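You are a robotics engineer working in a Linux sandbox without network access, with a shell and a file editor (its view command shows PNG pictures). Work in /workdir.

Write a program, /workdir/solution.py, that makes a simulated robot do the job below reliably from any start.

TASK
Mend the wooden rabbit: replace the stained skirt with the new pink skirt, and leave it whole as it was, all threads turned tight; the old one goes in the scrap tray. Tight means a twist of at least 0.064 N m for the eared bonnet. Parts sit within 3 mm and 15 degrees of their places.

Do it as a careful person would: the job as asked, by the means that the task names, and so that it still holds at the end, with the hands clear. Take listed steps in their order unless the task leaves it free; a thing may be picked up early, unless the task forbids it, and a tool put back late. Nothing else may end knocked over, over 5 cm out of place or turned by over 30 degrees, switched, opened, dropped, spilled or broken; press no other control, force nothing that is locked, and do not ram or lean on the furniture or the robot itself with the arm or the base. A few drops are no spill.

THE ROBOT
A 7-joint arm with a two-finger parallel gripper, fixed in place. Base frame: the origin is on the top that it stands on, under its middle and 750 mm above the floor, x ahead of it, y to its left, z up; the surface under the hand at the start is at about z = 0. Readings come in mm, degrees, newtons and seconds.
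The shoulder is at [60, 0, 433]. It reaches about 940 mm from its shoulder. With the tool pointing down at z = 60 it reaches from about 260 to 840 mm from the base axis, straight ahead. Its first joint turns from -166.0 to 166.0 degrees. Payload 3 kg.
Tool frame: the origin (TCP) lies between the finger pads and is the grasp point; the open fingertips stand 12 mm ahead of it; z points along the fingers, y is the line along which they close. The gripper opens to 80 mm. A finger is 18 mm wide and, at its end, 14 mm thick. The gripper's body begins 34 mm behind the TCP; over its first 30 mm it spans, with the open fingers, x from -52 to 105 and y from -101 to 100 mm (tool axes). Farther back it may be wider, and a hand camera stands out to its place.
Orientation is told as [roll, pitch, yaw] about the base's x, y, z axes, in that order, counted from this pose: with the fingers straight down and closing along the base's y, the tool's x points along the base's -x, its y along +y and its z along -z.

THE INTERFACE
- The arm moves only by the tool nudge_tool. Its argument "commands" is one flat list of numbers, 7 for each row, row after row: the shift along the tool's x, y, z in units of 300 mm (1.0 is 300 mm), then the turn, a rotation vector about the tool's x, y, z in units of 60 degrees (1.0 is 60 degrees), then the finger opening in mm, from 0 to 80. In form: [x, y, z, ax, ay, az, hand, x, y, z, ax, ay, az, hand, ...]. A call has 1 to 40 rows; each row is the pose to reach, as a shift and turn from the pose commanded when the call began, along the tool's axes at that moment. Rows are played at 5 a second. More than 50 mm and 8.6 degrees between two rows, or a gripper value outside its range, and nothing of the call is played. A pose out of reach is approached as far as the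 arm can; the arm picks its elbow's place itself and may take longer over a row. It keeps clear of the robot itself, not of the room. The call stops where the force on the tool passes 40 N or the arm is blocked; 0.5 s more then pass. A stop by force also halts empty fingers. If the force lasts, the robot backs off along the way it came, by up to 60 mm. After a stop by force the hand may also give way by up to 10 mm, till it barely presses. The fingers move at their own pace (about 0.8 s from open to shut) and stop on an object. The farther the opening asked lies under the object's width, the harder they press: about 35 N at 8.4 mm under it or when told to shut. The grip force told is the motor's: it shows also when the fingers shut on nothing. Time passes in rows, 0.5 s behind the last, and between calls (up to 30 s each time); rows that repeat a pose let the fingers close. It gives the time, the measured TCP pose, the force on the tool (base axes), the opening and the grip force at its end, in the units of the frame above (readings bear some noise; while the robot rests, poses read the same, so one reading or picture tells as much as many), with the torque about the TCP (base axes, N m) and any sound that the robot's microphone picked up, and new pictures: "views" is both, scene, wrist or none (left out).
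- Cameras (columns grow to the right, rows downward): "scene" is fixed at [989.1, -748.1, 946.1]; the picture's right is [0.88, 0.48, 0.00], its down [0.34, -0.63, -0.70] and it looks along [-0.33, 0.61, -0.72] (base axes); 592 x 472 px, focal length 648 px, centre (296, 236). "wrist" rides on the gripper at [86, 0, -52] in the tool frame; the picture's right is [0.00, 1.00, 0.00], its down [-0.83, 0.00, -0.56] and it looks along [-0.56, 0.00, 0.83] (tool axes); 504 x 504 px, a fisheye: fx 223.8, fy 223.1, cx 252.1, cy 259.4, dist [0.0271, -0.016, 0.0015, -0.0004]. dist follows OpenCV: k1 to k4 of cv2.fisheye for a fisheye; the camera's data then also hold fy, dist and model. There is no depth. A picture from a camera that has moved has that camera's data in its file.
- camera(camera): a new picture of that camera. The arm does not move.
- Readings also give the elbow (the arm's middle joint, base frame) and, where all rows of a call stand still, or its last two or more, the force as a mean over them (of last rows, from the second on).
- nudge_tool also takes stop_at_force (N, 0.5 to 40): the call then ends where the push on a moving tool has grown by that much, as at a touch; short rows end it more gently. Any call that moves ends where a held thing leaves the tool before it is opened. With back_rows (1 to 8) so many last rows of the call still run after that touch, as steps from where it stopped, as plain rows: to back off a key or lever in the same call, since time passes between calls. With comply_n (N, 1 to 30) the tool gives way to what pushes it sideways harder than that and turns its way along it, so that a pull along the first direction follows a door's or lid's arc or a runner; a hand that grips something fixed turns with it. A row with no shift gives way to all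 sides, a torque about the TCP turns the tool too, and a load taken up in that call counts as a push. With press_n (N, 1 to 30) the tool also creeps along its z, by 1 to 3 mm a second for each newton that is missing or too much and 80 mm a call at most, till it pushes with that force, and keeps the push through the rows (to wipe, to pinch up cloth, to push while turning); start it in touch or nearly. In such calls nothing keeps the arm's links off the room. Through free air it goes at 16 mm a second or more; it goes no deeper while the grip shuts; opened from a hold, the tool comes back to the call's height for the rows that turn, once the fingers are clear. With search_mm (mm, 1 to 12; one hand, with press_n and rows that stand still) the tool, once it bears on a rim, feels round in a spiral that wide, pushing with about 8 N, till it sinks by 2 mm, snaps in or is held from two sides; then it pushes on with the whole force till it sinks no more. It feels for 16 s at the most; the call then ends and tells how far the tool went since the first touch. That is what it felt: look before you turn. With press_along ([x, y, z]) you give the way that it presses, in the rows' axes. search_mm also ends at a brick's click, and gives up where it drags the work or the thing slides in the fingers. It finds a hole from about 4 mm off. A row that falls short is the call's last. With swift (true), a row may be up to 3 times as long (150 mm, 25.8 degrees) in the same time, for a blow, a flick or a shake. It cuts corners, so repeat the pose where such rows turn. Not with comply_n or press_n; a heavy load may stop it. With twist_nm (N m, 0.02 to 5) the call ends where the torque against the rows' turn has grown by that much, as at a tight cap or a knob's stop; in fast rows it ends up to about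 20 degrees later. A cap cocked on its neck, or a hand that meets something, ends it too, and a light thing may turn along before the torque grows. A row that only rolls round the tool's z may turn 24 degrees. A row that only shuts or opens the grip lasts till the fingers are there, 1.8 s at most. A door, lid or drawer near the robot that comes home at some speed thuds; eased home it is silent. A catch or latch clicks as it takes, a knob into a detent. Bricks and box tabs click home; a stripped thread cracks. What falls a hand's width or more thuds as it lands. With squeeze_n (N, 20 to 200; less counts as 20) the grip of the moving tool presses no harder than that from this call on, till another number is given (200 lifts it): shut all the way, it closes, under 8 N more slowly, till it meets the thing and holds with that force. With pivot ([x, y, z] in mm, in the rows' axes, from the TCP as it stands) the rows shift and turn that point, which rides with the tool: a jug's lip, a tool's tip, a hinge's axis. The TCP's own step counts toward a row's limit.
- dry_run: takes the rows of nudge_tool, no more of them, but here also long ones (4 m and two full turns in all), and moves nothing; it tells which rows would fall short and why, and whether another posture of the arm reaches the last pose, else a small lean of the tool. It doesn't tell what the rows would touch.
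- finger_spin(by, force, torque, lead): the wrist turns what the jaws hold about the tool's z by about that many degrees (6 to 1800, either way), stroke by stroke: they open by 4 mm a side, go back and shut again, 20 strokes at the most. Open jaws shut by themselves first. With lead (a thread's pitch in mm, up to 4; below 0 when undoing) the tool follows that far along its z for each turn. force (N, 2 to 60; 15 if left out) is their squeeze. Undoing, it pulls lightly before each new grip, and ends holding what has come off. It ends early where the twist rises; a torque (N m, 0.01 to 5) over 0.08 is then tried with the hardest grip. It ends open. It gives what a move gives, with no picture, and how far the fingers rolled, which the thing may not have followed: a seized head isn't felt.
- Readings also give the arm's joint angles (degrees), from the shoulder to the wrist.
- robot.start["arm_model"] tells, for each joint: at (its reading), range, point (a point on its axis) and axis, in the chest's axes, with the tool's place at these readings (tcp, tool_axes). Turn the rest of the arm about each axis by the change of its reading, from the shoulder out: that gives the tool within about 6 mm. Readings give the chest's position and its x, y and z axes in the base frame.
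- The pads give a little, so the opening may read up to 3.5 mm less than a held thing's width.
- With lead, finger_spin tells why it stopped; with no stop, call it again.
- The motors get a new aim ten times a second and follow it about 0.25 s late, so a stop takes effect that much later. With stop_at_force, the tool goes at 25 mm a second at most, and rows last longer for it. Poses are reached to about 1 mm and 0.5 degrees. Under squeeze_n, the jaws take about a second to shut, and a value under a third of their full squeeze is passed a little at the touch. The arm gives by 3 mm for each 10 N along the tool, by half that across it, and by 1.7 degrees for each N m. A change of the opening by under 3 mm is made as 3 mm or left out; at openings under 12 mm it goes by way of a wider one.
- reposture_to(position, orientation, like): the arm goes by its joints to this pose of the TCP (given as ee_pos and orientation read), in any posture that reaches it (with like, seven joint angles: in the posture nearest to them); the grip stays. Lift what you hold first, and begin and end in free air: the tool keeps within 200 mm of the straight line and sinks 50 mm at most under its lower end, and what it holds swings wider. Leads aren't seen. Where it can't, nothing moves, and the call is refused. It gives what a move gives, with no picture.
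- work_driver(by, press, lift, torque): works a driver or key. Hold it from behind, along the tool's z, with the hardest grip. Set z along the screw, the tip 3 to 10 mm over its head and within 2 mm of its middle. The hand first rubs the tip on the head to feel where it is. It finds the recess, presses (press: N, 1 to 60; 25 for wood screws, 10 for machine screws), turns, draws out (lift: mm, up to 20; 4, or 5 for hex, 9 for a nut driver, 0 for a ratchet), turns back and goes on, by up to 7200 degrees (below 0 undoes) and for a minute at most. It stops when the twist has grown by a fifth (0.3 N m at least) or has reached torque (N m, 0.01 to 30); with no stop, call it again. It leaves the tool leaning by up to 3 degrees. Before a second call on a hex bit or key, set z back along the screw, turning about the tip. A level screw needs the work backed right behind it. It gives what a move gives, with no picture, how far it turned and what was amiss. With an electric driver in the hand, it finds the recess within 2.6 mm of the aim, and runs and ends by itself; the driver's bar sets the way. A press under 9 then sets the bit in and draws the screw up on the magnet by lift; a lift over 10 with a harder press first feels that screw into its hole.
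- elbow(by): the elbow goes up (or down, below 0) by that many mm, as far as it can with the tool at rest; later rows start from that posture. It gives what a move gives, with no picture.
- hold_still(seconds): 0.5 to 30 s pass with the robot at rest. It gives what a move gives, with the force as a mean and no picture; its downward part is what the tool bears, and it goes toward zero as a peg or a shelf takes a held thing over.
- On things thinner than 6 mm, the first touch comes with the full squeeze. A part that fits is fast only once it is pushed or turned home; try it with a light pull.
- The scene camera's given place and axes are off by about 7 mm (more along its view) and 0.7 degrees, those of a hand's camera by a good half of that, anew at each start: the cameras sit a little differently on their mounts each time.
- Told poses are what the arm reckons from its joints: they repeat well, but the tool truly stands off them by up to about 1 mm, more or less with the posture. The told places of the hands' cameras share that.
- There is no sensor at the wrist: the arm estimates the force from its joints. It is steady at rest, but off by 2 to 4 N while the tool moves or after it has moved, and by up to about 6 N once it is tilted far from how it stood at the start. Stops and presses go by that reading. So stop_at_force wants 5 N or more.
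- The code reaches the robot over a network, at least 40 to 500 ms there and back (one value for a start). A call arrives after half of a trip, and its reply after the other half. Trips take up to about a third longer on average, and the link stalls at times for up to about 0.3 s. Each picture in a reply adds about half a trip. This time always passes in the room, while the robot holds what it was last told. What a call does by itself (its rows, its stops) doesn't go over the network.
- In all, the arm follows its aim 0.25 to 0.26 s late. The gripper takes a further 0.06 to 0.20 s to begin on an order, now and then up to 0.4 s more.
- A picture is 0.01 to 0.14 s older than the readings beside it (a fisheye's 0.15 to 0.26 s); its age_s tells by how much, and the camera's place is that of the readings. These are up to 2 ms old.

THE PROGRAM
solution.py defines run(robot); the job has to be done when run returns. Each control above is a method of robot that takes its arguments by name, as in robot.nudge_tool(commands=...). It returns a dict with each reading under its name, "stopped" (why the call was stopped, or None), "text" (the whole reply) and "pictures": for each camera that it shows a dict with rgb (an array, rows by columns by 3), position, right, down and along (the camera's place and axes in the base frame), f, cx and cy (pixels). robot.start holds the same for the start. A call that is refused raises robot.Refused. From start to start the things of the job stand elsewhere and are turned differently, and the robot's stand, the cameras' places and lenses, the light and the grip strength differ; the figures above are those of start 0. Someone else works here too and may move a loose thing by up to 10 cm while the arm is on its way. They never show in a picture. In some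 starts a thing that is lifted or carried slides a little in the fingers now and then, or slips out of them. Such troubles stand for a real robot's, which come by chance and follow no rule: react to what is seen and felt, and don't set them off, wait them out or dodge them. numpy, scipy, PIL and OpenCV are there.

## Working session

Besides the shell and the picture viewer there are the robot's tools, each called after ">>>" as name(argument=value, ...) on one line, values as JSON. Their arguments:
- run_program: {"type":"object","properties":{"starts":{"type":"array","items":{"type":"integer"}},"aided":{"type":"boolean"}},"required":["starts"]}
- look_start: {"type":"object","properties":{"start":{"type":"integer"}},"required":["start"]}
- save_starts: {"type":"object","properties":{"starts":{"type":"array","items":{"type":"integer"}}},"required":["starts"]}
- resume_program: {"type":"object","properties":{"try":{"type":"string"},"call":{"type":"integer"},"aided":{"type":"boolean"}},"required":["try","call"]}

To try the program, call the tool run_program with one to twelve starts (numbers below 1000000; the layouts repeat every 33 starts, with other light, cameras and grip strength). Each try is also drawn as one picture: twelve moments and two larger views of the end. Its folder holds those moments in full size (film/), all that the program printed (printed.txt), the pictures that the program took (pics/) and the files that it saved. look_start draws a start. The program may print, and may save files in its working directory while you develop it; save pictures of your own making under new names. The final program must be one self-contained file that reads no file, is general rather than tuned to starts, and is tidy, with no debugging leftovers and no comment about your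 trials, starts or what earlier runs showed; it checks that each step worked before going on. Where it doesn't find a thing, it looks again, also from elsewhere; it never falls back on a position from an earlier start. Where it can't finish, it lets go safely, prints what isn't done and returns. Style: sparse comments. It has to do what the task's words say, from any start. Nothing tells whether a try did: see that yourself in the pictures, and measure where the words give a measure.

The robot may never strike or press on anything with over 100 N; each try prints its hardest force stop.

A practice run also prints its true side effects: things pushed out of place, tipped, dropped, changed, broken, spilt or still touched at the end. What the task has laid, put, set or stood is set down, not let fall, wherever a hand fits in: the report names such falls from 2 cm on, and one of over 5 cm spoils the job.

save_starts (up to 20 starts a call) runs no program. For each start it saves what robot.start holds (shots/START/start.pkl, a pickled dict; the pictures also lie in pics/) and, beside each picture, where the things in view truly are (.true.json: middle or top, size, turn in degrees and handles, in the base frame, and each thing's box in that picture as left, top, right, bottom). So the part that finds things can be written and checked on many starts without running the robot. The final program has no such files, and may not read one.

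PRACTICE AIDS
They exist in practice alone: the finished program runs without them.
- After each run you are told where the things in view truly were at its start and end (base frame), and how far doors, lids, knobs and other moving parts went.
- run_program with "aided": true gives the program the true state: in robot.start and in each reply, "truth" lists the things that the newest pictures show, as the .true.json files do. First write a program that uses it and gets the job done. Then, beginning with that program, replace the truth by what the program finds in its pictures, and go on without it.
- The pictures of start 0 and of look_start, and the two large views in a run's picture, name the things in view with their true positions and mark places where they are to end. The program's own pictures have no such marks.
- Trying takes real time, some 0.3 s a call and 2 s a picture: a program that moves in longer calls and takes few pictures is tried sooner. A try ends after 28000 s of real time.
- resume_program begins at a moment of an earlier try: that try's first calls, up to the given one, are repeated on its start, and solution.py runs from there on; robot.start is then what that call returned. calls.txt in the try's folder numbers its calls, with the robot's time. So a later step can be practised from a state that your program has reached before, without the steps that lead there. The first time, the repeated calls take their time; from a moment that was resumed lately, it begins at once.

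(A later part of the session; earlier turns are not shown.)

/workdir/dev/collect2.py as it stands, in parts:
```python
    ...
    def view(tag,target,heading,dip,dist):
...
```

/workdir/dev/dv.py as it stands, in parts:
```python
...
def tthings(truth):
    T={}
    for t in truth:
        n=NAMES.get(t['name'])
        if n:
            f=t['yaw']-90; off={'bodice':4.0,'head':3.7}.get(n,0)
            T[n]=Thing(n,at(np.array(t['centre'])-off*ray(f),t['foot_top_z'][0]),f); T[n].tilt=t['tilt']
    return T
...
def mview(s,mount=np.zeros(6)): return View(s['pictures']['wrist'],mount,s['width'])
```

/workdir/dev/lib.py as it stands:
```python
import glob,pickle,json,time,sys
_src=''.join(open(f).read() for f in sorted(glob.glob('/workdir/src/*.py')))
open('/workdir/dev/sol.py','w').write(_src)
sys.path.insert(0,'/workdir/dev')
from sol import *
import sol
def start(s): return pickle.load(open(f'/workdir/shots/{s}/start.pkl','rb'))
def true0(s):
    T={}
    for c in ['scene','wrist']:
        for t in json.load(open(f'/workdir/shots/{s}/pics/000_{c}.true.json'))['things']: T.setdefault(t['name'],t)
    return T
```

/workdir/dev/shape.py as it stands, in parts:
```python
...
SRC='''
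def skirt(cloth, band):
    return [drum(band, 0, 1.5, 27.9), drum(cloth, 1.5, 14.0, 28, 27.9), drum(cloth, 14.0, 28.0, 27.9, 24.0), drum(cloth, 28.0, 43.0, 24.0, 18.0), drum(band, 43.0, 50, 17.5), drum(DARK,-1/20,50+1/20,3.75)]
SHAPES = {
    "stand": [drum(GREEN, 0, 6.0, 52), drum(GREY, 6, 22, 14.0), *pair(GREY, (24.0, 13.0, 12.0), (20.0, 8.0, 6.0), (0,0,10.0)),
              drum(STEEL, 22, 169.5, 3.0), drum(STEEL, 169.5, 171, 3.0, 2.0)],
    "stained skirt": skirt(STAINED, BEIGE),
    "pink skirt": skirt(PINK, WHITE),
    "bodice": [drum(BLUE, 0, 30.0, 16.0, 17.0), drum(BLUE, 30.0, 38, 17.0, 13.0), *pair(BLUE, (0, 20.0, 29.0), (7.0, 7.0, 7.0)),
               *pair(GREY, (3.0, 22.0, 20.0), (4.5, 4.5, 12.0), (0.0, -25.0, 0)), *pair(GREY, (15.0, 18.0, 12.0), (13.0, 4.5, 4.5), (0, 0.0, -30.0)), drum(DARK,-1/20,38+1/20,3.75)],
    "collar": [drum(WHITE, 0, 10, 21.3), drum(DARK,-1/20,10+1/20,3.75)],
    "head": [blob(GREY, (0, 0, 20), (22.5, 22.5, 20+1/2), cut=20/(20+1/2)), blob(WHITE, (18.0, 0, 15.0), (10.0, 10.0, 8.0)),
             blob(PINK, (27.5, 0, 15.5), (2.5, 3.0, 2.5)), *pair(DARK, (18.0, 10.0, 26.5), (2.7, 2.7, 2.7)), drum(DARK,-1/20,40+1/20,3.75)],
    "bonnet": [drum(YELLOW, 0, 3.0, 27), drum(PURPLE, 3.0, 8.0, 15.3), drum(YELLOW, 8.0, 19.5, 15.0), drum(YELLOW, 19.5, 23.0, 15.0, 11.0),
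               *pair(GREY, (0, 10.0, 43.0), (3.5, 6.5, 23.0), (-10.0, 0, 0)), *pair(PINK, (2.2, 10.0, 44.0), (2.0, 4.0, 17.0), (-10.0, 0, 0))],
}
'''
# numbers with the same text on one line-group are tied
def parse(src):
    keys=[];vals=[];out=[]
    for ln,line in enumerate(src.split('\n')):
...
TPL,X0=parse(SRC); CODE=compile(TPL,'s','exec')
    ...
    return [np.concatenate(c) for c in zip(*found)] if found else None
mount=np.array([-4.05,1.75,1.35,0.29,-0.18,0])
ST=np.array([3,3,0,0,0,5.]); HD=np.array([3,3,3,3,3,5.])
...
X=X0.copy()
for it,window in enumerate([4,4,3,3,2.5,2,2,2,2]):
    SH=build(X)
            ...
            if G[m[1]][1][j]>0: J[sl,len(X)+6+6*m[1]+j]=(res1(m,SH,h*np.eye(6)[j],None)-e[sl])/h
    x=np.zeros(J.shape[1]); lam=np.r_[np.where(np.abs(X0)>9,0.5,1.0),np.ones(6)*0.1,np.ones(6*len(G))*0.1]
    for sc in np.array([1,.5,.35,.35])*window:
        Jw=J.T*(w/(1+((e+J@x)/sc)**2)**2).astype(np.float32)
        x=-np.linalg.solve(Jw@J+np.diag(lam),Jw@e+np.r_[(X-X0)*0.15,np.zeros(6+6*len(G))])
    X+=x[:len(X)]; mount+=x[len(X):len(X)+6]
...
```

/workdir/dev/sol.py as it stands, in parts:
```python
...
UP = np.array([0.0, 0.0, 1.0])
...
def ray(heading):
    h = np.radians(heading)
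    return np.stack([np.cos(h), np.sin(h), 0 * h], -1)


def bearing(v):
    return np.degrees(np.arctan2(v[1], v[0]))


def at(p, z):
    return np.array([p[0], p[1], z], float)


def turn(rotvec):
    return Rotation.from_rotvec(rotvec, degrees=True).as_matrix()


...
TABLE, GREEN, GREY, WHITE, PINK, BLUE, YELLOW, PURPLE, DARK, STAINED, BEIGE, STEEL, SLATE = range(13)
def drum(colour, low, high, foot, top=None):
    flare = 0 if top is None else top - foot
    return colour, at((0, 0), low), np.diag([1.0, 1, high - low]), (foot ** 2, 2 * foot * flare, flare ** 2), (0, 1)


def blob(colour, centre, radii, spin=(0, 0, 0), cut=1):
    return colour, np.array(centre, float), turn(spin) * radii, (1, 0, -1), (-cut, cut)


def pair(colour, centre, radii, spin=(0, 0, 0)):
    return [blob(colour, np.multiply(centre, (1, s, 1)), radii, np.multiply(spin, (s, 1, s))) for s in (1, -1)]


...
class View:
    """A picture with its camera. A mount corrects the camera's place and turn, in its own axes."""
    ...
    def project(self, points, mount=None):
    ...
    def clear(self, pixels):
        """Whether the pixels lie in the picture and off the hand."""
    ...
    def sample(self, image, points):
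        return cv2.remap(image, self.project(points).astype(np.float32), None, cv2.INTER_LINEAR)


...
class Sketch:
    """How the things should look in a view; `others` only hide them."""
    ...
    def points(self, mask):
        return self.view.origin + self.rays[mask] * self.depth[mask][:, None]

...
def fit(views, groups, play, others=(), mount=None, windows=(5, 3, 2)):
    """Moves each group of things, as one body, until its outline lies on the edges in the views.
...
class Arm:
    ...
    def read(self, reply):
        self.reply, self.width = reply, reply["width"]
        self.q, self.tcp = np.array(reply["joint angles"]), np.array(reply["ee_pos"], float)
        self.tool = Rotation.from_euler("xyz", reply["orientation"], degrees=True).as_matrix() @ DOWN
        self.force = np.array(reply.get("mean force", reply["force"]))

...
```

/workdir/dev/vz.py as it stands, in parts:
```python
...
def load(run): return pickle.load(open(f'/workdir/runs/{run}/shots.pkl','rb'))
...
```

View /workdir/view/b.png

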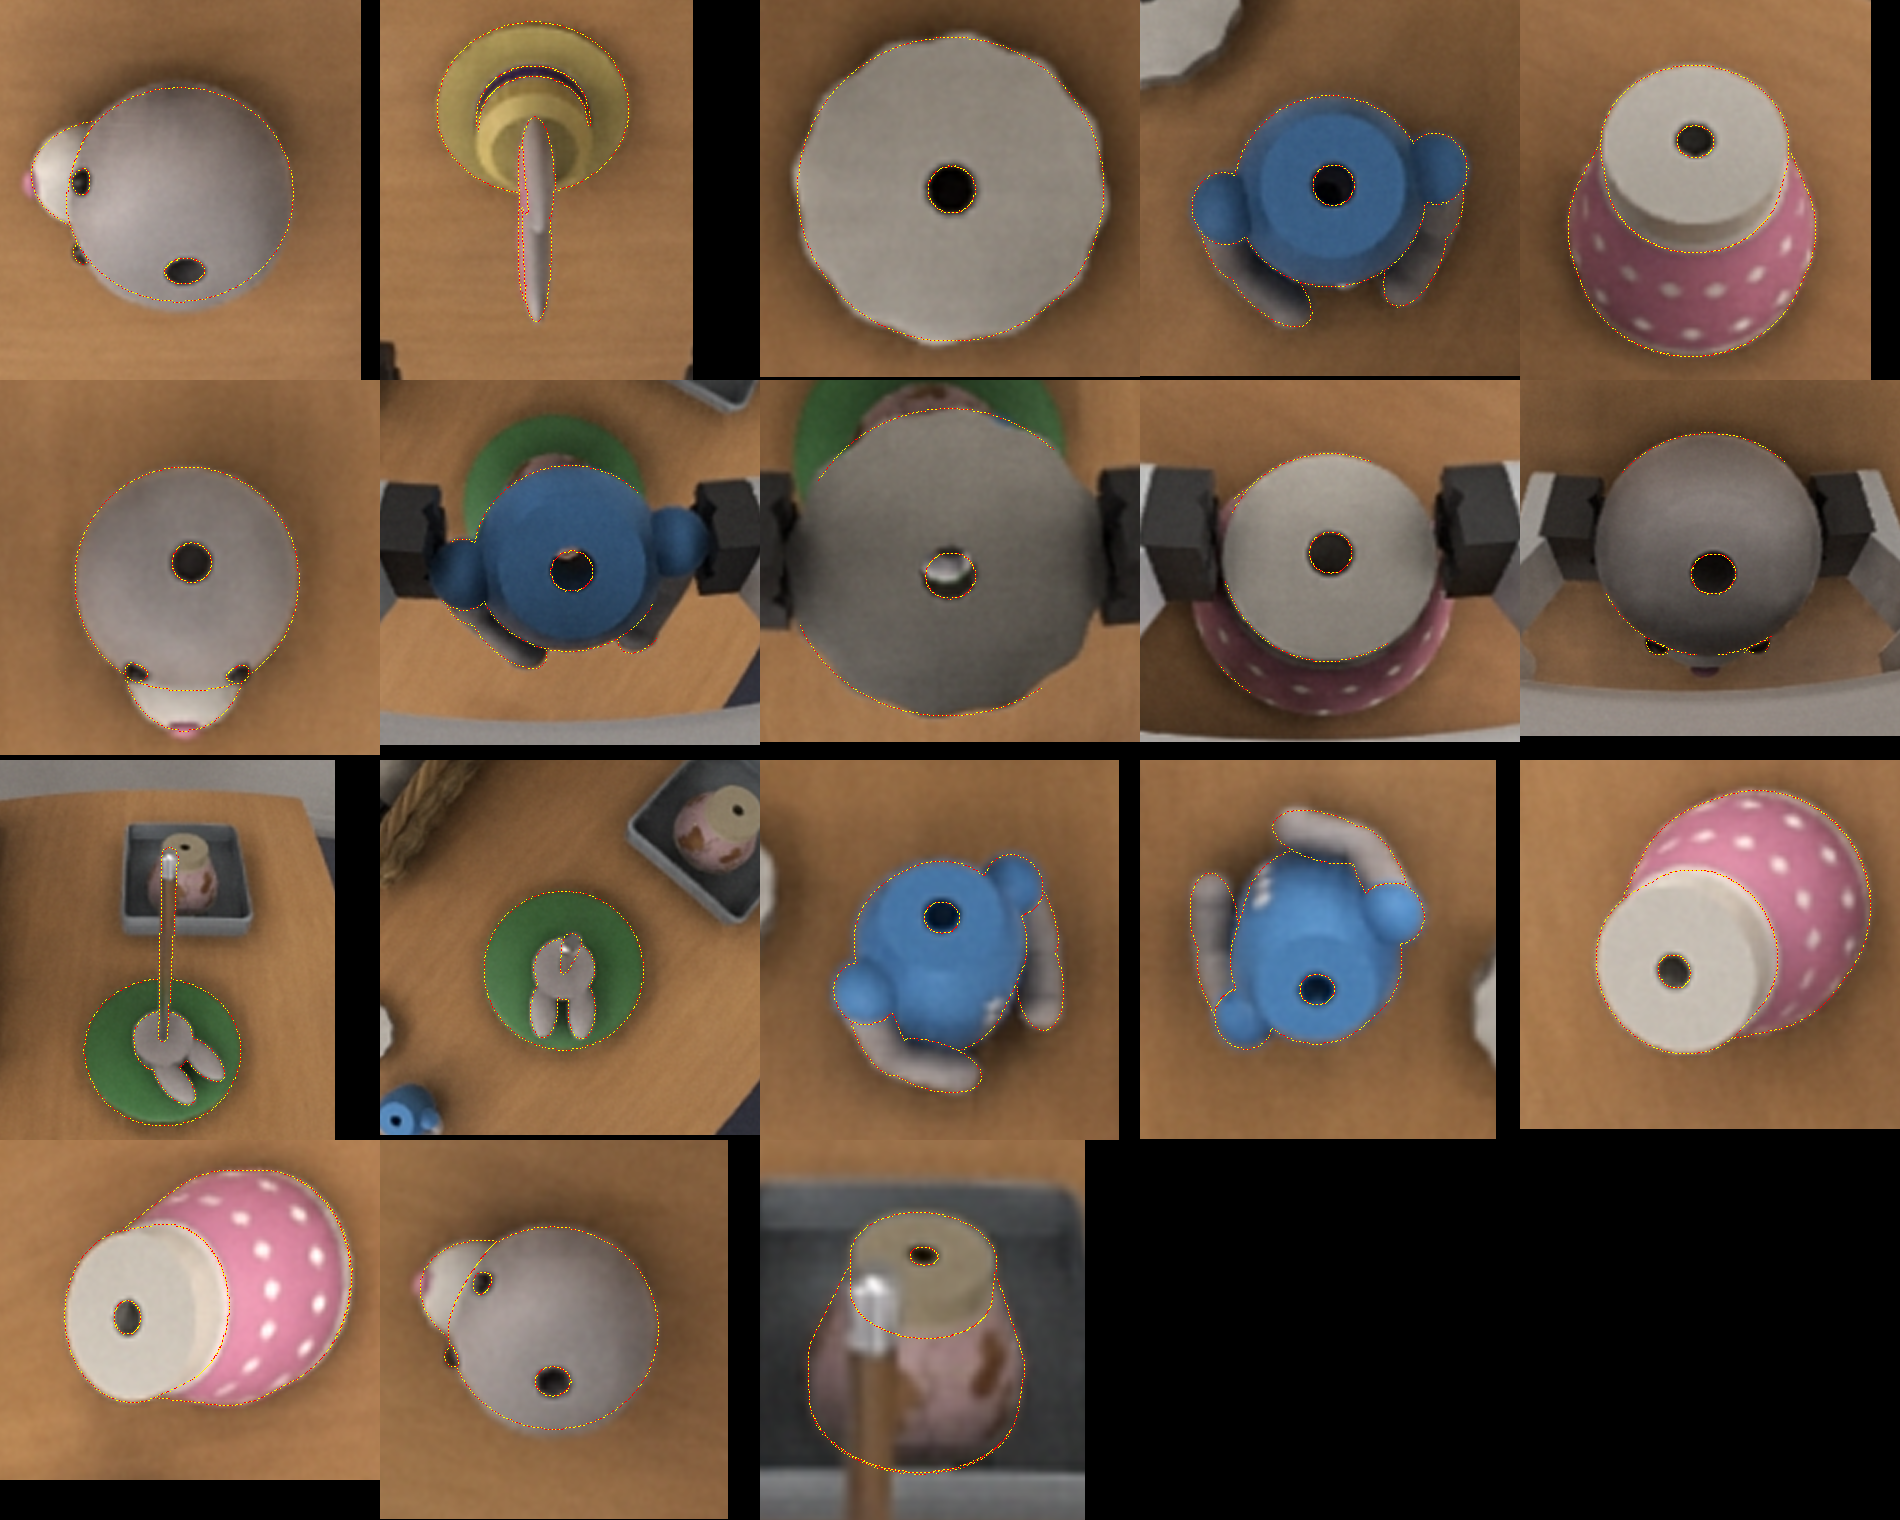

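```bash
cd /workdir; python - <<'E'
import re
s=open('dev/shape.py').read()
a=s.index("SRC='''"); b=s.index("'''\n# numbers")
s=s[:a]+"""SRC='''
def skirt(cloth, band):
    return [drum(band, 0, 1.0, 28), drum(cloth, 1.0, 14.0, 28), drum(cloth, 14.0, 38.5, 28, 19.8), drum(band, 38.5, 50, 17.4), drum(DARK,-1/20,50+1/20,3.45)]
def ball(c,z,r):
    return c,at((0,0),z),np.eye(3)*r,(1,0,-1),(-z/r,(40-z)/r)
SHAPES = {
    "stand": [drum(GREEN, 0, 7.0, 52), drum(GREEN, 7.0, 10.0, 52, 49.0), drum(GREY, 6, 22, 18.6), *pair(GREY, (25.5, 11.8, 16.0), (18.3, 8.4, 5.5), (0,0,1.7)),
              drum(STEEL, 22, 169.5, 3), drum(STEEL, 169.5, 171, 3, 2.2)],
    "stained skirt": skirt(STAINED, BEIGE),
    "pink skirt": skirt(PINK, WHITE),
    "bodice": [drum(BLUE, 0, 26.8, 16.0, 17.8), drum(BLUE, 26.8, 38, 17.8, 12.6), *pair(BLUE, (0, 19.7, 28.2), (6.6, 6.5, 6.9)),
               *pair(GREY, (5.7, 21.2, 20.6), (4.9, 4.3, 13.4), (0, -30.8, 0)), *pair(GREY, (16.5, 15.3, 11.7), (10.8, 5.2, 3.5), (0, 0, -35.7)), drum(DARK,-1/20,38+1/20,3.45)],
    "collar": [drum(WHITE, 0, 10, 21.2), drum(DARK,-1/20,10+1/20,3.45)],
    "head": [ball(GREY, 20.0, 22.5), blob(WHITE, (18.1, 0, 15.5), (11.5, 10.5, 8.5)),
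             blob(PINK, (28.0, 0, 14.9), (2.3, 2.8, 2.4)), *pair(DARK, (18.5, 9.5, 27.6), (2.6, 2.5, 2.4)), drum(DARK,-1/20,40+1/20,3.45)],
    "bonnet": [drum(YELLOW, 0, 3.1, 27), drum(PURPLE, 3.1, 7.9, 15.6), drum(YELLOW, 7.9, 17.6, 14.8), drum(YELLOW, 17.6, 21.5, 14.8, 11.8),
               *pair(GREY, (0, 9.4, 42.1), (3.6, 6.9, 24.6), (-8.8, 0, 0)), *pair(PINK, (2.2, 9.7, 43.8), (1.8, 4.2, 17.8), (-9.0, 0, 0))],
}
"""+s[b:]
s=s.replace("mount=np.array([-4.05,1.75,1.35,0.29,-0.18,0])","mount=np.array([-4.26,1.76,1.95,0.27,-0.19,-0.03])").replace("[4,4,3,3,2.5,2,2,2,2]","[4,3,3,2.5,2,2,2]").replace("lam=np.r_[np.where(np.abs(X0)>9,0.5,1.0)","lam=np.r_[np.ones(len(X))*5").replace("(X-X0)*0.15","(X-X0)*3")
open('dev/shape.py','w').write(s)
E
cd dev; time python shape.py
```

```text
0 49929 inl 0.711 med 0.399 [-4.15  1.77  1.93  0.27 -0.16 -0.03]
1 49574 inl 0.74 med 0.379 [-4.23  1.73  1.94  0.28 -0.18 -0.03]
2 49512 inl 0.743 med 0.378 [-4.23  1.73  1.94  0.28 -0.18 -0.03]
3 49579 inl 0.753 med 0.372 [-4.24  1.73  1.95  0.28 -0.18 -0.03]
4 49544 inl 0.763 med 0.366 [-4.25  1.74  1.95  0.27 -0.19 -0.03]
5 49544 inl 0.763 med 0.367 [-4.25  1.75  1.95  0.27 -0.19 -0.03]
6 49533 inl 0.763 med 0.367 [-4.25  1.75  1.95  0.27 -0.18 -0.03]

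def skirt(cloth, band):
    return [drum(band, 0, 0.4, 28), drum(cloth, 0.4, 14.1, 28), drum(cloth, 14.1, 38.3, 28, 20.1), drum(band, 38.3, 50, 17.4), drum(DARK,-1/20,50+1/20,3.4)]
def ball(c,z,r):
    return c,at((0,0),z),np.eye(3)*r,(1,0,-1),(-z/r,(40-z)/r)
SHAPES = {
    "stand": [drum(GREEN, 0, 8.4, 52), drum(GREEN, 8.4, 9.7, 52, 51.5), drum(GREY, 6, 22, 18.6), *pair(GREY, (25.5, 11.8, 16.8), (18.2, 8.4, 5.0), (0,0,1.5)),
              drum(STEEL, 22, 169.3, 3), drum(STEEL, 169.3, 171, 3, 2.2)],
    "stained skirt": skirt(STAINED, BEIGE),
    "pink skirt": skirt(PINK, WHITE),
    "bodice": [drum(BLUE, 0, 26.8, 16.0, 17.8), drum(BLUE, 26.8, 38, 17.8, 12.6), *pair(BLUE, (0, 19.6, 28.2), (6.6, 5.9, 7.0)),
               *pair(GREY, (6.0, 21.2, 20.2), (4.8, 4.3, 13.5), (0, -31.2, 0)), *pair(GREY, (16.8, 14.9, 11.6), (10.4, 5.3, 3.5), (0, 0, -35.6)), drum(DARK,-1/20,38+1/20,3.4)],
    "collar": [drum(WHITE, 0, 10, 21.2), drum(DARK,-1/20,10+1/20,3.2)],
    "head": [ball(GREY, 20.7, 22.7), blob(WHITE, (17.9, 0, 15.6), (12.5, 11.8, 9.2)),
             blob(PINK, (28.0, 0, 14.9), (2.3, 2.8, 2.4)), *pair(DARK, (18.4, 9.4, 27.7), (2.7, 2.5, 2.6)), drum(DARK,-1/20,40+1/20,3.5)],
    "bonnet": [drum(YELLOW, 0, 3.1, 27), drum(PURPLE, 3.1, 7.9, 15.6), drum(YELLOW, 7.9, 17.4, 14.8), drum(YELLOW, 17.4, 21.5, 14.8, 11.9),
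               *pair(GREY, (0, 9.4, 42.0), (3.6, 6.9, 24.7), (-8.8, 0, 0)), *pair(PINK, (2.1, 9.7, 43.7), (2.0, 4.3, 18.0), (-9.0, 0, 0))],
}

stand [640.52 -31.41   0.  ] -51.8
pink skirt [ 700.39 -213.09    0.  ] -75.2
bodice [ 620.43 -171.15    0.  ] -51.3
collar [ 560.45 -150.13   -0.  ] -57.6
head [ 641.82 -326.76    0.  ] -91.1
bonnet [ 560.68 -330.84    0.  ] -90.3
stained skirt [658.23 110.     4.  ] -47.6
stand [641.82 -30.83   0.  ] -51.3
pink skirt [ 700.26 -213.11   -0.  ] 4.1
head [ 643.69 -325.49    0.  ] -93.4
bonnet [ 561.45 -330.24    0.  ] -90.6
bonnet [ 561.04 -330.7     0.  ] -90.6
collar [ 560.85 -150.56    0.  ] -55.0
bodice [ 619.66 -169.66    0.  ] -49.3
collar [ 560.08 -149.83   -0.  ] -46.7
pink skirt [ 700.17 -213.1    -0.  ] -78.1
head [ 641.54 -326.51    0.  ] -91.1
bonnet [ 560.29 -330.46   -0.  ] -90.2
bodice [640.2  -31.03 187.22] -52.0
collar [640.12 -30.44 182.08] -47.1
pink skirt [ 700.68 -212.87   -1.58] -76.2
head [ 641.97 -326.67    0.  ] -91.4
real	0m27.775s
user	0m29.797s
sys	0m1.666s
```

View /workdir/view/b.png

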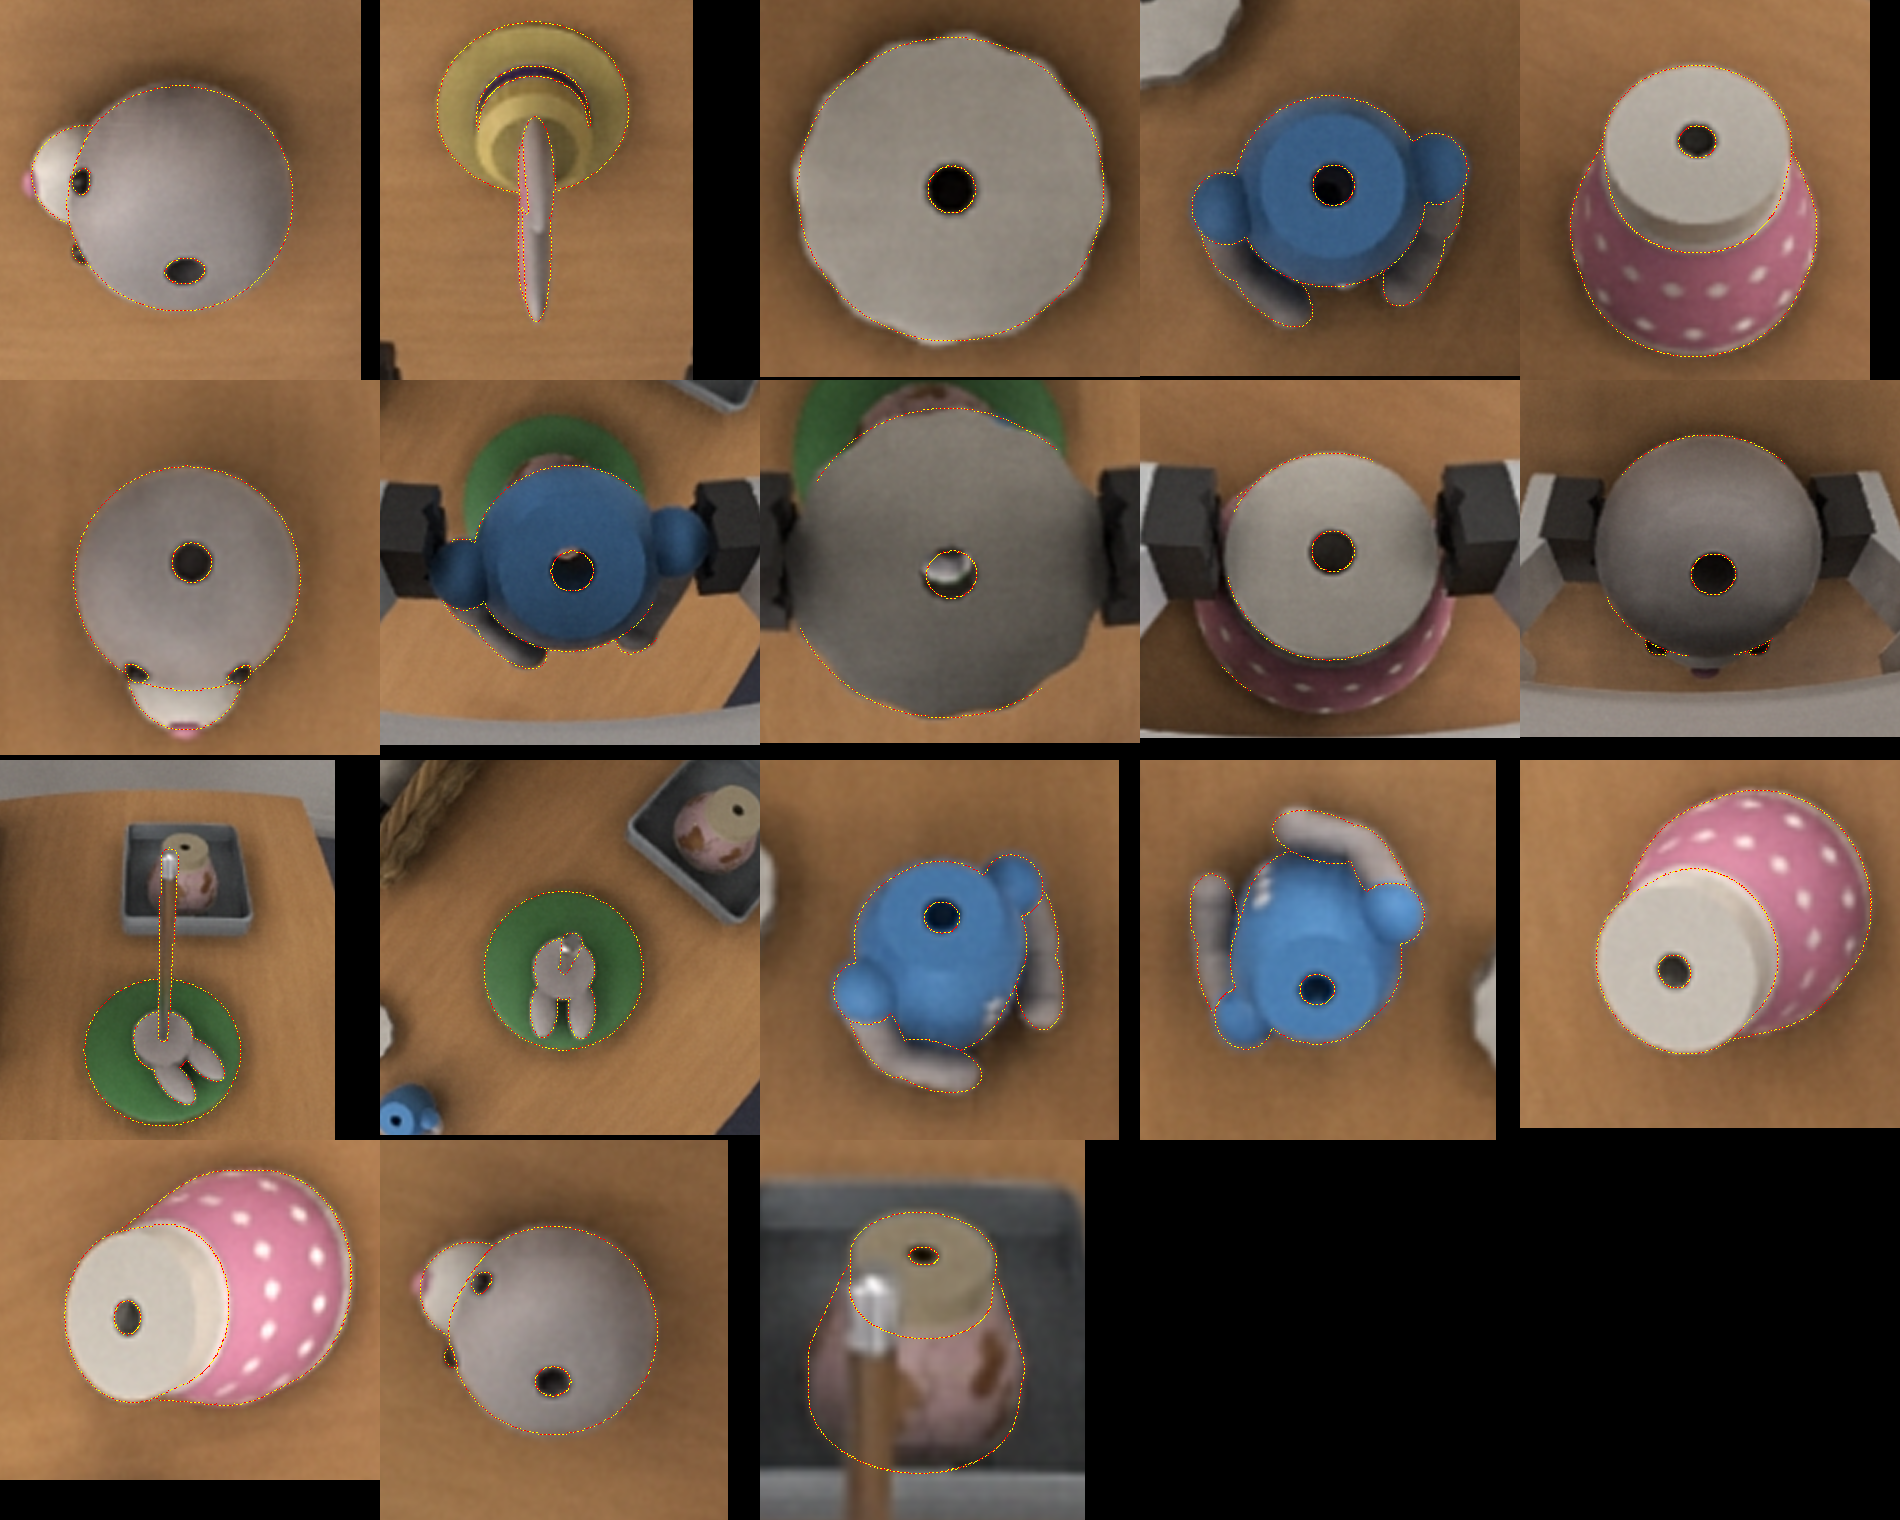

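```bash
cd /workdir; cat > src/12_shapes.py <<'E'


# ---------------------------------------------------------------- the things of the job

TABLE, GREEN, GREY, WHITE, PINK, BLUE, YELLOW, PURPLE, DARK, STAINED, BEIGE, STEEL, SLATE = range(13)


def drum(colour, low, high, foot, top=None):
    flare = 0 if top is None else top - foot
    return colour, low * UP, np.diag([1.0, 1, high - low]), (foot ** 2, 2 * foot * flare, flare ** 2), (0, 1)


def blob(colour, centre, radii, spin=(0, 0, 0), span=(-1, 1)):
    return colour, np.array(centre, float), turn(spin) * radii, (1, 0, -1), span


def pair(colour, centre, radii, spin=(0, 0, 0)):
    return [blob(colour, np.multiply(centre, (1, s, 1)), radii, np.multiply(spin, (s, 1, s))) for s in (1, -1)]


def bore(height):
    return drum(DARK, -0.05, height + 0.05, 3.4)


def skirt(cloth, band):
    return [drum(cloth, 0, 14, 28), drum(cloth, 14, 38.3, 28, 20.1), drum(band, 38.3, 50, 17.4), bore(50)]


# Solids in each thing's own axes: x to its front, z up from the middle of its foot.
SHAPES = {
    "stand": [drum(GREEN, 0, 9.2, 52), drum(GREY, 9, 22, 18.6), *pair(GREY, (25.5, 11.8, 16.8), (18.2, 8.4, 5)),
              drum(STEEL, 22, 169.3, 3), drum(STEEL, 169.3, 171, 3, 2.2)],
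    "stained skirt": skirt(STAINED, BEIGE),
    "pink skirt": skirt(PINK, WHITE),
    "bodice": [drum(BLUE, 0, 26.8, 16, 17.8), drum(BLUE, 26.8, 38, 17.8, 12.6), bore(38),
               *pair(BLUE, (0, 19.6, 28.2), (6.6, 5.9, 7)),
               *pair(GREY, (6, 21.2, 20.2), (4.8, 4.3, 13.5), (0, -31, 0)),
               *pair(GREY, (16.8, 14.9, 11.6), (10.4, 5.3, 3.5), (0, 0, -36))],
    "collar": [drum(WHITE, 0, 10, 21.2), bore(10)],
    "head": [blob(GREY, (0, 0, 20.7), (22.7, 22.7, 22.7), span=(-0.912, 0.85)), bore(40),
             blob(WHITE, (17.9, 0, 15.6), (12.5, 11.8, 9.2)), blob(PINK, (29.3, 0, 15), (2.3, 3, 2.5)),
             *pair(DARK, (18.4, 9.4, 27.7), (2.6, 2.6, 2.6))],
    "bonnet": [drum(YELLOW, 0, 3.1, 27), drum(PURPLE, 3.1, 7.9, 15.6), drum(YELLOW, 7.9, 17.4, 14.8),
               drum(YELLOW, 17.4, 21.5, 14.8, 11.9), *pair(GREY, (0, 9.4, 42), (3.6, 6.9, 24.7), (-9, 0, 0)),
               *pair(PINK, (2.1, 9.7, 43.7), (2, 4.3, 18), (-9, 0, 0))],
}
SIZES = {"stand": (52, 171), "stained skirt": (28, 50), "pink skirt": (28, 50), "bodice": (29, 38),
         "collar": (22, 10), "head": (31, 40), "bonnet": (27, 66)}
MOUNT_PLAY = np.array([4, 4, 4, 0.5, 0.5, 0.5])


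class Thing:
    def __init__(self, name, p, facing=0):
        self.name, self.shape = name, SHAPES[name]
        self.radius, self.height = SIZES[name]
        self.reach = np.hypot(self.radius, self.height / 2) + 1
        self.p, self.R = np.array(p, float), turn(facing * UP)

    @property
    def middle(self):
        return self.p + self.R[:, 2] * self.height / 2

    @property
    def facing(self):
        return bearing(self.R[:, 0])

    def cage(self):
        ring = ray(np.arange(0, 360, 30)) * self.radius
        return np.vstack([ring, ring + self.height * UP]) @ self.R.T + self.p

    def shift(self, by, spin=np.eye(3), pivot=0):
        self.p, self.R = spin @ (self.p - pivot) + pivot + by, spin @ self.R
E
cat > dev/c4.py <<'E'
from dv import *
names='TABLE, GREEN, GREY, WHITE, PINK, BLUE, YELLOW, PURPLE, DARK, STAINED, BEIGE, STEEL, SLATE'.split(', ')
def white(rgb):
    px=cv2.resize(rgb,None,fx=.25,fy=.25,interpolation=cv2.INTER_AREA).reshape(-1,3).astype(float)
    px=px[(px.max(1)<245)&(px.min(1)>30)]
    ch=np.log(px/px[:,1:2]); c=np.zeros(3)
    for b in (0.2,0.15,0.1,0.07,0.05):
        w=np.exp(-((ch-c)**2).sum(1)/b**2/2)*px[:,1]**3; c=w@ch/w.sum()
    return np.exp(c)
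R={}
def add(key,view,things,tray,wb):
    img=view.rgb/wb
    c=things[0].p; ring=c+np.concatenate([ray(np.arange(0,360,5))*r for r in (70,80,90)])
    tp=view.sample(img,ring[None])[0]; tp=tp[(tp[:,0]>1.3*tp[:,2])&view.clear(view.project(ring))]
    if len(tp)<10: return
    t=np.median(tp,0); ref=t.mean()
    f=lambda px:np.c_[np.log((px[:,0]+8)/(px[:,1]+8)),np.log((px[:,2]+8)/(px[:,1]+8)),np.log(px.mean(1)/ref)]
    R.setdefault((key,'TABLE'),[]).append(np.r_[np.median(f(tp),0),ref])
    for th in things:
        sk=Sketch(view,[th],[o for o in things if o is not th],size=60)
        for col in np.unique(sk.colour[sk.mine]):
            m=cv2.erode(((sk.colour==col)&sk.mine).astype(np.uint8),np.ones((int(3/sk.step)|1,)*2,np.uint8))>0
            m&=view.clear(sk.pixels)
            if m.sum()>5: R.setdefault((key,names[col]+' '+th.name),[]).append(np.r_[np.median(f(view.sample(img,sk.points(m)[None])[0]),0),ref])
    if tray is not None:
        P=np.array([[x,y,0] for x in (-25,0,25) for y in (-25,0,25)])+tray
        if view.clear(view.project(P)).all(): R.setdefault((key,'tray'),[]).append(np.r_[np.median(f(view.sample(img,P[None])[0]),0),ref])
for s in range(33):
    st=start(s); T=true0(s); things=list(tthings(T.values()).values()); things.sort(key=lambda t:t.name!='stand')
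    tray=np.array(T['scrap tray'].get('top',T['scrap tray'].get('centre')))
    for cam in ('wrist','scene'):
        v=View(st['pictures'][cam]); 
        palm=np.median(v.rgb[450:480,200:300].reshape(-1,3),0)
        wb=palm/palm[1] if cam=='wrist' else white(v.picture['rgb'])
        if cam=='wrist': print(s,wb,white(v.picture['rgb']),end=' ')
        else: print(wb)
        # align with a rough fit
        g=[t for t in things if t.name!='pink skirt']; 
        for gg in (g,[t for t in things if t.name=='pink skirt']):
            if gg: fit([v],[gg],np.array([10,10,10,0,0,0.]),windows=(6,4))
        add(cam,v,things,tray,wb)
        things=list(tthings(T.values()).values()); things.sort(key=lambda t:t.name!='stand')
S=load('015_start0'); T=tthings(S[-1]['truth']); things=list(T.values())
for s in S[1:]:
    v=mview(s,np.array([-4.25,1.75,1.95,0.27,-0.18,-0.03])); palm=np.median(v.rgb[450:480,200:300].reshape(-1,3),0)
    add('apart',v,things,None,np.array([170,163,161])/163)
for k in sorted(R):
    a=np.array(R[k]); print(k,len(a),np.median(a,0),np.percentile(a,3,axis=0),np.percentile(a,97,axis=0))
E
cd dev; python c4.py
```

```text
0 [1.04 1.   0.99] [1.04 1.   0.97] [0.97 1.   1.02]
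1 [1.   1.   1.01] [1.   1.   0.98] [1.04 1.   0.95]
2 [1.04 1.   1.02] [1.04 1.   1.  ] [1.07 1.   0.98]
3 [1.03 1.   1.01] [1.03 1.   1.  ] [1.05 1.   0.97]
4 [1.02 1.   1.01] [1.02 1.   1.  ] [1.03 1.   0.97]
5 [1.1  1.   0.95] [1.1  1.   0.94] [1.06 1.   0.96]
6 [1.05 1.   1.  ] [1.05 1.   0.99] [1.05 1.   0.99]
7 [1.04 1.   0.97] [1.05 1.   0.97] [0.98 1.   1.01]
8 [1.08 1.   0.99] [1.08 1.   0.98] [1.05 1.   1.01]
9 [1.06 1.   0.99] [1.05 1.   0.99] [1.04 1.   0.98]
10 [0.99 1.   1.05] [0.99 1.   1.04] [1.04 1.   1.  ]
11 [1.07 1.   0.98] [1.08 1.   0.97] [1.01 1.   0.96]
12 [0.83 1.   1.17] [0.83 1.   1.16] [1.14 1.   1.  ]
13 [1.02 1.   1.01] [1.03 1.   1.  ] [1.03 1.   1.  ]
14 [1.02 1.   1.03] [1.02 1.   1.03] [1.01 1.   1.04]
15 [1.04 1.   1.01] [1.05 1.   1.  ] [1.01 1.   0.99]
16 [1.04 1.   1.01] [1.05 1.   1.  ] [1.02 1.   0.99]
17 [1.04 1.   1.  ] [1.05 1.   0.99] [0.98 1.   1.01]
18 [1.01 1.   1.  ] [1.01 1.   0.99] [1.02 1.   1.  ]
19 [0.99 1.   1.01] [1.   1.   0.99] [1.   1.   1.02]
20 [1.03 1.   0.99] [1.04 1.   0.97] [1.04 1.   0.97]
21 [1.06 1.   0.98] [1.06 1.   0.97] [1.04 1.   0.94]
22 [1.02 1.   1.04] [1.01 1.   1.02] [1.02 1.   1.01]
23 [1.03 1.   1.03] [1.03 1.   1.02] [1.02 1.   1.01]
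24 [0.98 1.   1.04] [0.98 1.   1.03] [1.04 1.   0.98]
25 [1.04 1.   0.99] [1.04 1.   0.97] [1.03 1.   0.96]
26 [1.03 1.   1.06] [1.03 1.   1.05] [1.03 1.   1.03]
27 [1.02 1.   1.01] [1.02 1.   1.01] [1.05 1.   0.98]
28 [1.   1.   1.04] [1.   1.   1.03] [1.01 1.   1.04]
29 [1.05 1.   1.01] [1.06 1.   0.99] [1.04 1.   0.98]
30 [1.04 1.   0.98] [1.04 1.   0.96] [1.06 1.   0.97]
31 [0.99 1.   1.03] [0.99 1.   1.01] [1. 1. 1.]
32 [1.02 1.   0.99] [1.02 1.   0.97] [1.05 1.   0.95]
('apart', 'BEIGE stained skirt') 13 [  0.06  -0.17   0.15 104.69] [ 0.05 -0.18  0.1  93.83] [  0.07  -0.17   0.19 117.54]
('apart', 'BLUE bodice') 15 [ -0.46   0.32   0.12 105.07] [-0.49  0.26 -0.39 94.2 ] [ -0.37   0.33   0.21 119.15]
('apart', 'DARK bodice') 8 [ -0.63   0.46  -1.7  107.15] [-0.77  0.34 -2.26 99.18] [ -0.34   0.6   -1.19 113.44]
('apart', 'DARK collar') 10 [  0.05  -0.09  -1.15 104.69] [ 0.02 -0.15 -1.45 93.27] [  0.07  -0.05  -0.38 113.15]
('apart', 'DARK head') 2 [  0.05  -0.03  -1.15 111.92] [  0.05  -0.03  -1.24 104.74] [  0.05  -0.03  -1.05 119.1 ]
('apart', 'DARK pink skirt') 7 [  0.03  -0.08  -1.22 105.07] [ 0.01 -0.12 -1.41 98.99] [  0.06  -0.07  -0.46 117.77]
('apart', 'DARK stained skirt') 1 [  0.12  -0.17  -1.68 104.62] [  0.12  -0.17  -1.68 104.62] [  0.12  -0.17  -1.68 104.62]
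('apart', 'GREEN stand') 15 [ -0.43  -0.47  -0.4  105.07] [-0.45 -0.48 -0.47 94.2 ] [ -0.4   -0.44  -0.33 119.15]
('apart', 'GREY bodice') 14 [  0.01   0.01   0.09 107.15] [-0.03 -0.01  0.   94.01] [  0.03   0.05   0.36 119.18]
('apart', 'GREY bonnet') 12 [  0.12  -0.11  -0.18 107.03] [ 0.07 -0.12 -0.3  95.69] [  0.13  -0.04   0.27 119.24]
('apart', 'GREY head') 11 [  0.07  -0.05   0.02 104.62] [ 0.03 -0.07 -0.05 93.45] [  0.08  -0.02   0.32 119.27]
('apart', 'GREY stand') 15 [  0.02  -0.02   0.17 105.07] [ 0.01 -0.02  0.11 94.2 ] [  0.02  -0.02   0.19 119.15]
('apart', 'PINK bonnet') 1 [ 0.35  0.11  0.42 91.58] [ 0.35  0.11  0.42 91.58] [ 0.35  0.11  0.42 91.58]
('apart', 'PINK pink skirt') 15 [  0.4    0.11  -0.08 105.07] [ 0.38  0.08 -0.16 94.2 ] [  0.42   0.15   0.32 119.15]
('apart', 'PURPLE bonnet') 5 [  0.21  -0.17  -0.79 104.29] [ 0.14 -0.28 -1.23 92.33] [  0.28   0.02  -0.19 113.84]
('apart', 'STAINED stained skirt') 13 [  0.16  -0.03  -0.14 104.69] [ 0.15 -0.05 -0.24 93.83] [  0.17  -0.01  -0.06 117.54]
('apart', 'STEEL stand') 15 [  0.12  -0.21  -0.25 105.07] [-0.02 -0.29 -0.34 94.2 ] [  0.18  -0.05  -0.07 119.15]
('apart', 'TABLE') 15 [  0.27  -0.4   -0.   105.07] [ 0.26 -0.41 -0.   94.2 ] [  0.27  -0.37   0.   119.15]
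('apart', 'WHITE collar') 15 [  0.    -0.04   0.49 105.07] [ 0.   -0.05  0.44 94.2 ] [  0.01  -0.04   0.53 119.15]
('apart', 'WHITE head') 2 [  0.01  -0.04   0.61 105.57] [ 0.01 -0.04  0.57 92.42] [  0.02  -0.04   0.65 118.72]
('apart', 'WHITE pink skirt') 15 [  0.    -0.04   0.57 105.07] [-0.   -0.05  0.49 94.2 ] [  0.01  -0.04   0.63 119.15]
('apart', 'YELLOW bonnet') 13 [  0.1   -0.43   0.03 104.69] [ 0.09 -0.47 -0.02 93.83] [  0.12  -0.4    0.15 119.21]
('scene', 'BEIGE stained skirt') 31 [  0.1   -0.16  -0.16 108.96] [-0.3  -0.22 -0.54 90.64] [  0.2    0.28   0.25 150.38]
('scene', 'BLUE bodice') 33 [ -0.36   0.29  -0.21 108.27] [-0.48 -0.04 -0.58 91.02] [  0.08   0.33   0.24 149.8 ]
('scene', 'GREEN stand') 33 [ -0.32  -0.39  -0.5  108.27] [-0.44 -0.48 -0.67 91.02] [  0.1   -0.32  -0.11 149.8 ]
('scene', 'GREY bodice') 32 [  0.04  -0.02  -0.13 108.1 ] [-0.17 -0.37 -0.38 90.83] [  0.26   0.21   0.35 150.09]
('scene', 'GREY bonnet') 31 [  0.09  -0.04  -0.11 108.96] [ 0.04 -0.34 -0.69 90.64] [  0.27  -0.     0.29 150.38]
('scene', 'GREY head') 33 [  0.06  -0.05  -0.05 108.27] [ 0.04 -0.42 -0.41 91.02] [  0.12  -0.01   0.36 149.8 ]
('scene', 'GREY stand') 32 [  0.03  -0.07  -0.26 108.1 ] [-0.36 -0.41 -0.72 90.83] [  0.26  -0.01   0.19 150.09]
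('scene', 'PINK bonnet') 7 [ 0.38  0.12 -0.04 97.83] [ 0.04 -0.03 -0.28 86.25] [  0.44   0.16   0.39 124.09]
('scene', 'PINK pink skirt') 33 [  0.37   0.09  -0.16 108.27] [ 0.29 -0.07 -0.48 91.02] [  0.45   0.16   0.44 149.8 ]
('scene', 'PURPLE bonnet') 24 [  0.2   -0.04  -0.38 108.62] [ 0.05 -0.47 -1.42 92.12] [  0.37   0.59   0.44 144.16]
('scene', 'STAINED stained skirt') 33 [  0.2   -0.06  -0.21 108.27] [ 0.09 -0.19 -0.58 91.02] [  0.23  -0.03   0.2  149.8 ]
('scene', 'TABLE') 33 [  0.27  -0.36  -0.   108.27] [ 0.21 -0.41 -0.   91.02] [  0.29  -0.27   0.   149.8 ]
('scene', 'WHITE collar') 33 [  0.03  -0.04  -0.03 108.27] [-0.4  -0.08 -0.42 91.02] [  0.07   0.3    0.39 149.8 ]
('scene', 'WHITE head') 26 [  0.04  -0.06   0.09 108.62] [-0.02 -0.33 -0.4  90.6 ] [  0.22   0.05   0.63 143.7 ]
('scene', 'WHITE pink skirt') 32 [  0.03  -0.03   0.36 108.1 ] [ 0.01 -0.35 -0.14 90.83] [  0.32   0.05   0.57 150.09]
('scene', 'YELLOW bonnet') 33 [  0.1   -0.38  -0.03 108.27] [ 0.07 -0.49 -0.32 91.02] [  0.13  -0.09   0.13 149.8 ]
('scene', 'tray') 33 [ -0.06   0.04  -0.08 108.27] [-0.07 -0.04 -0.18 91.02] [  0.04   0.07   0.08 149.8 ]
('wrist', 'BEIGE stained skirt') 27 [  0.08  -0.14  -0.16 108.94] [ 0.04 -0.18 -0.43 82.01] [  0.1   -0.07   0.12 138.61]
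('wrist', 'BLUE bodice') 30 [ -0.41   0.29  -0.26 107.87] [-0.47  0.2  -0.5  79.68] [ -0.21   0.32   0.16 144.14]
('wrist', 'GREEN stand') 33 [ -0.38  -0.43  -0.49 106.81] [-0.44 -0.49 -0.67 79.71] [ -0.28  -0.37  -0.37 142.43]
('wrist', 'GREY bodice') 12 [  0.03  -0.02  -0.08 100.97] [-0.05 -0.08 -0.39 79.51] [  0.1    0.02   0.29 118.99]
('wrist', 'GREY bonnet') 26 [  0.06  -0.05  -0.08 105.55] [ 0.05 -0.18 -0.33 79.64] [  0.14  -0.03   0.16 139.46]
('wrist', 'GREY head') 28 [  0.06  -0.06  -0.09 109.35] [ 0.05 -0.07 -0.31 85.47] [  0.09  -0.04   0.29 145.28]
('wrist', 'GREY stand') 11 [ 0.03 -0.08 -0.05 97.59] [-0.03 -0.21 -0.32 79.5 ] [  0.05  -0.05   0.15 116.14]
('wrist', 'PINK bonnet') 7 [ 0.36  0.08 -0.04 88.68] [ 0.18 -0.18 -0.13 79.46] [  0.4    0.11   0.1  101.47]
('wrist', 'PINK pink skirt') 32 [  0.4    0.08  -0.14 107.87] [ 0.33  0.04 -0.32 82.45] [  0.43   0.11   0.24 143.  ]
('wrist', 'PURPLE bonnet') 5 [  0.24   0.04  -0.73 125.59] [ 0.14 -0.24 -0.91 83.39] [  0.28   0.32  -0.45 131.81]
('wrist', 'STAINED stained skirt') 31 [  0.21  -0.08  -0.26 106.81] [ 0.19 -0.1  -0.48 79.69] [  0.23  -0.07   0.05 143.57]
('wrist', 'TABLE') 33 [  0.27  -0.38  -0.   106.81] [ 0.22 -0.41 -0.01 79.71] [  0.3   -0.3    0.01 142.43]
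('wrist', 'WHITE collar') 30 [  0.03  -0.06   0.04 107.87] [ 0.02 -0.09 -0.26 79.68] [  0.05  -0.05   0.29 144.14]
('wrist', 'WHITE head') 6 [ 0.05 -0.07  0.2  95.87] [ 0.03 -0.1  -0.01 80.69] [  0.06  -0.07   0.37 113.59]
('wrist', 'WHITE pink skirt') 31 [  0.02  -0.06   0.49 108.94] [ 0.01 -0.07  0.21 82.36] [  0.06  -0.03   0.6  143.57]
('wrist', 'YELLOW bonnet') 31 [  0.11  -0.45  -0.01 106.81] [ 0.09 -0.49 -0.18 79.69] [  0.13  -0.36   0.12 143.57]
('wrist', 'tray') 32 [ -0.06   0.02  -0.08 107.87] [-0.07  0.   -0.22 79.7 ] [ -0.04   0.03   0.02 143.  ]
```

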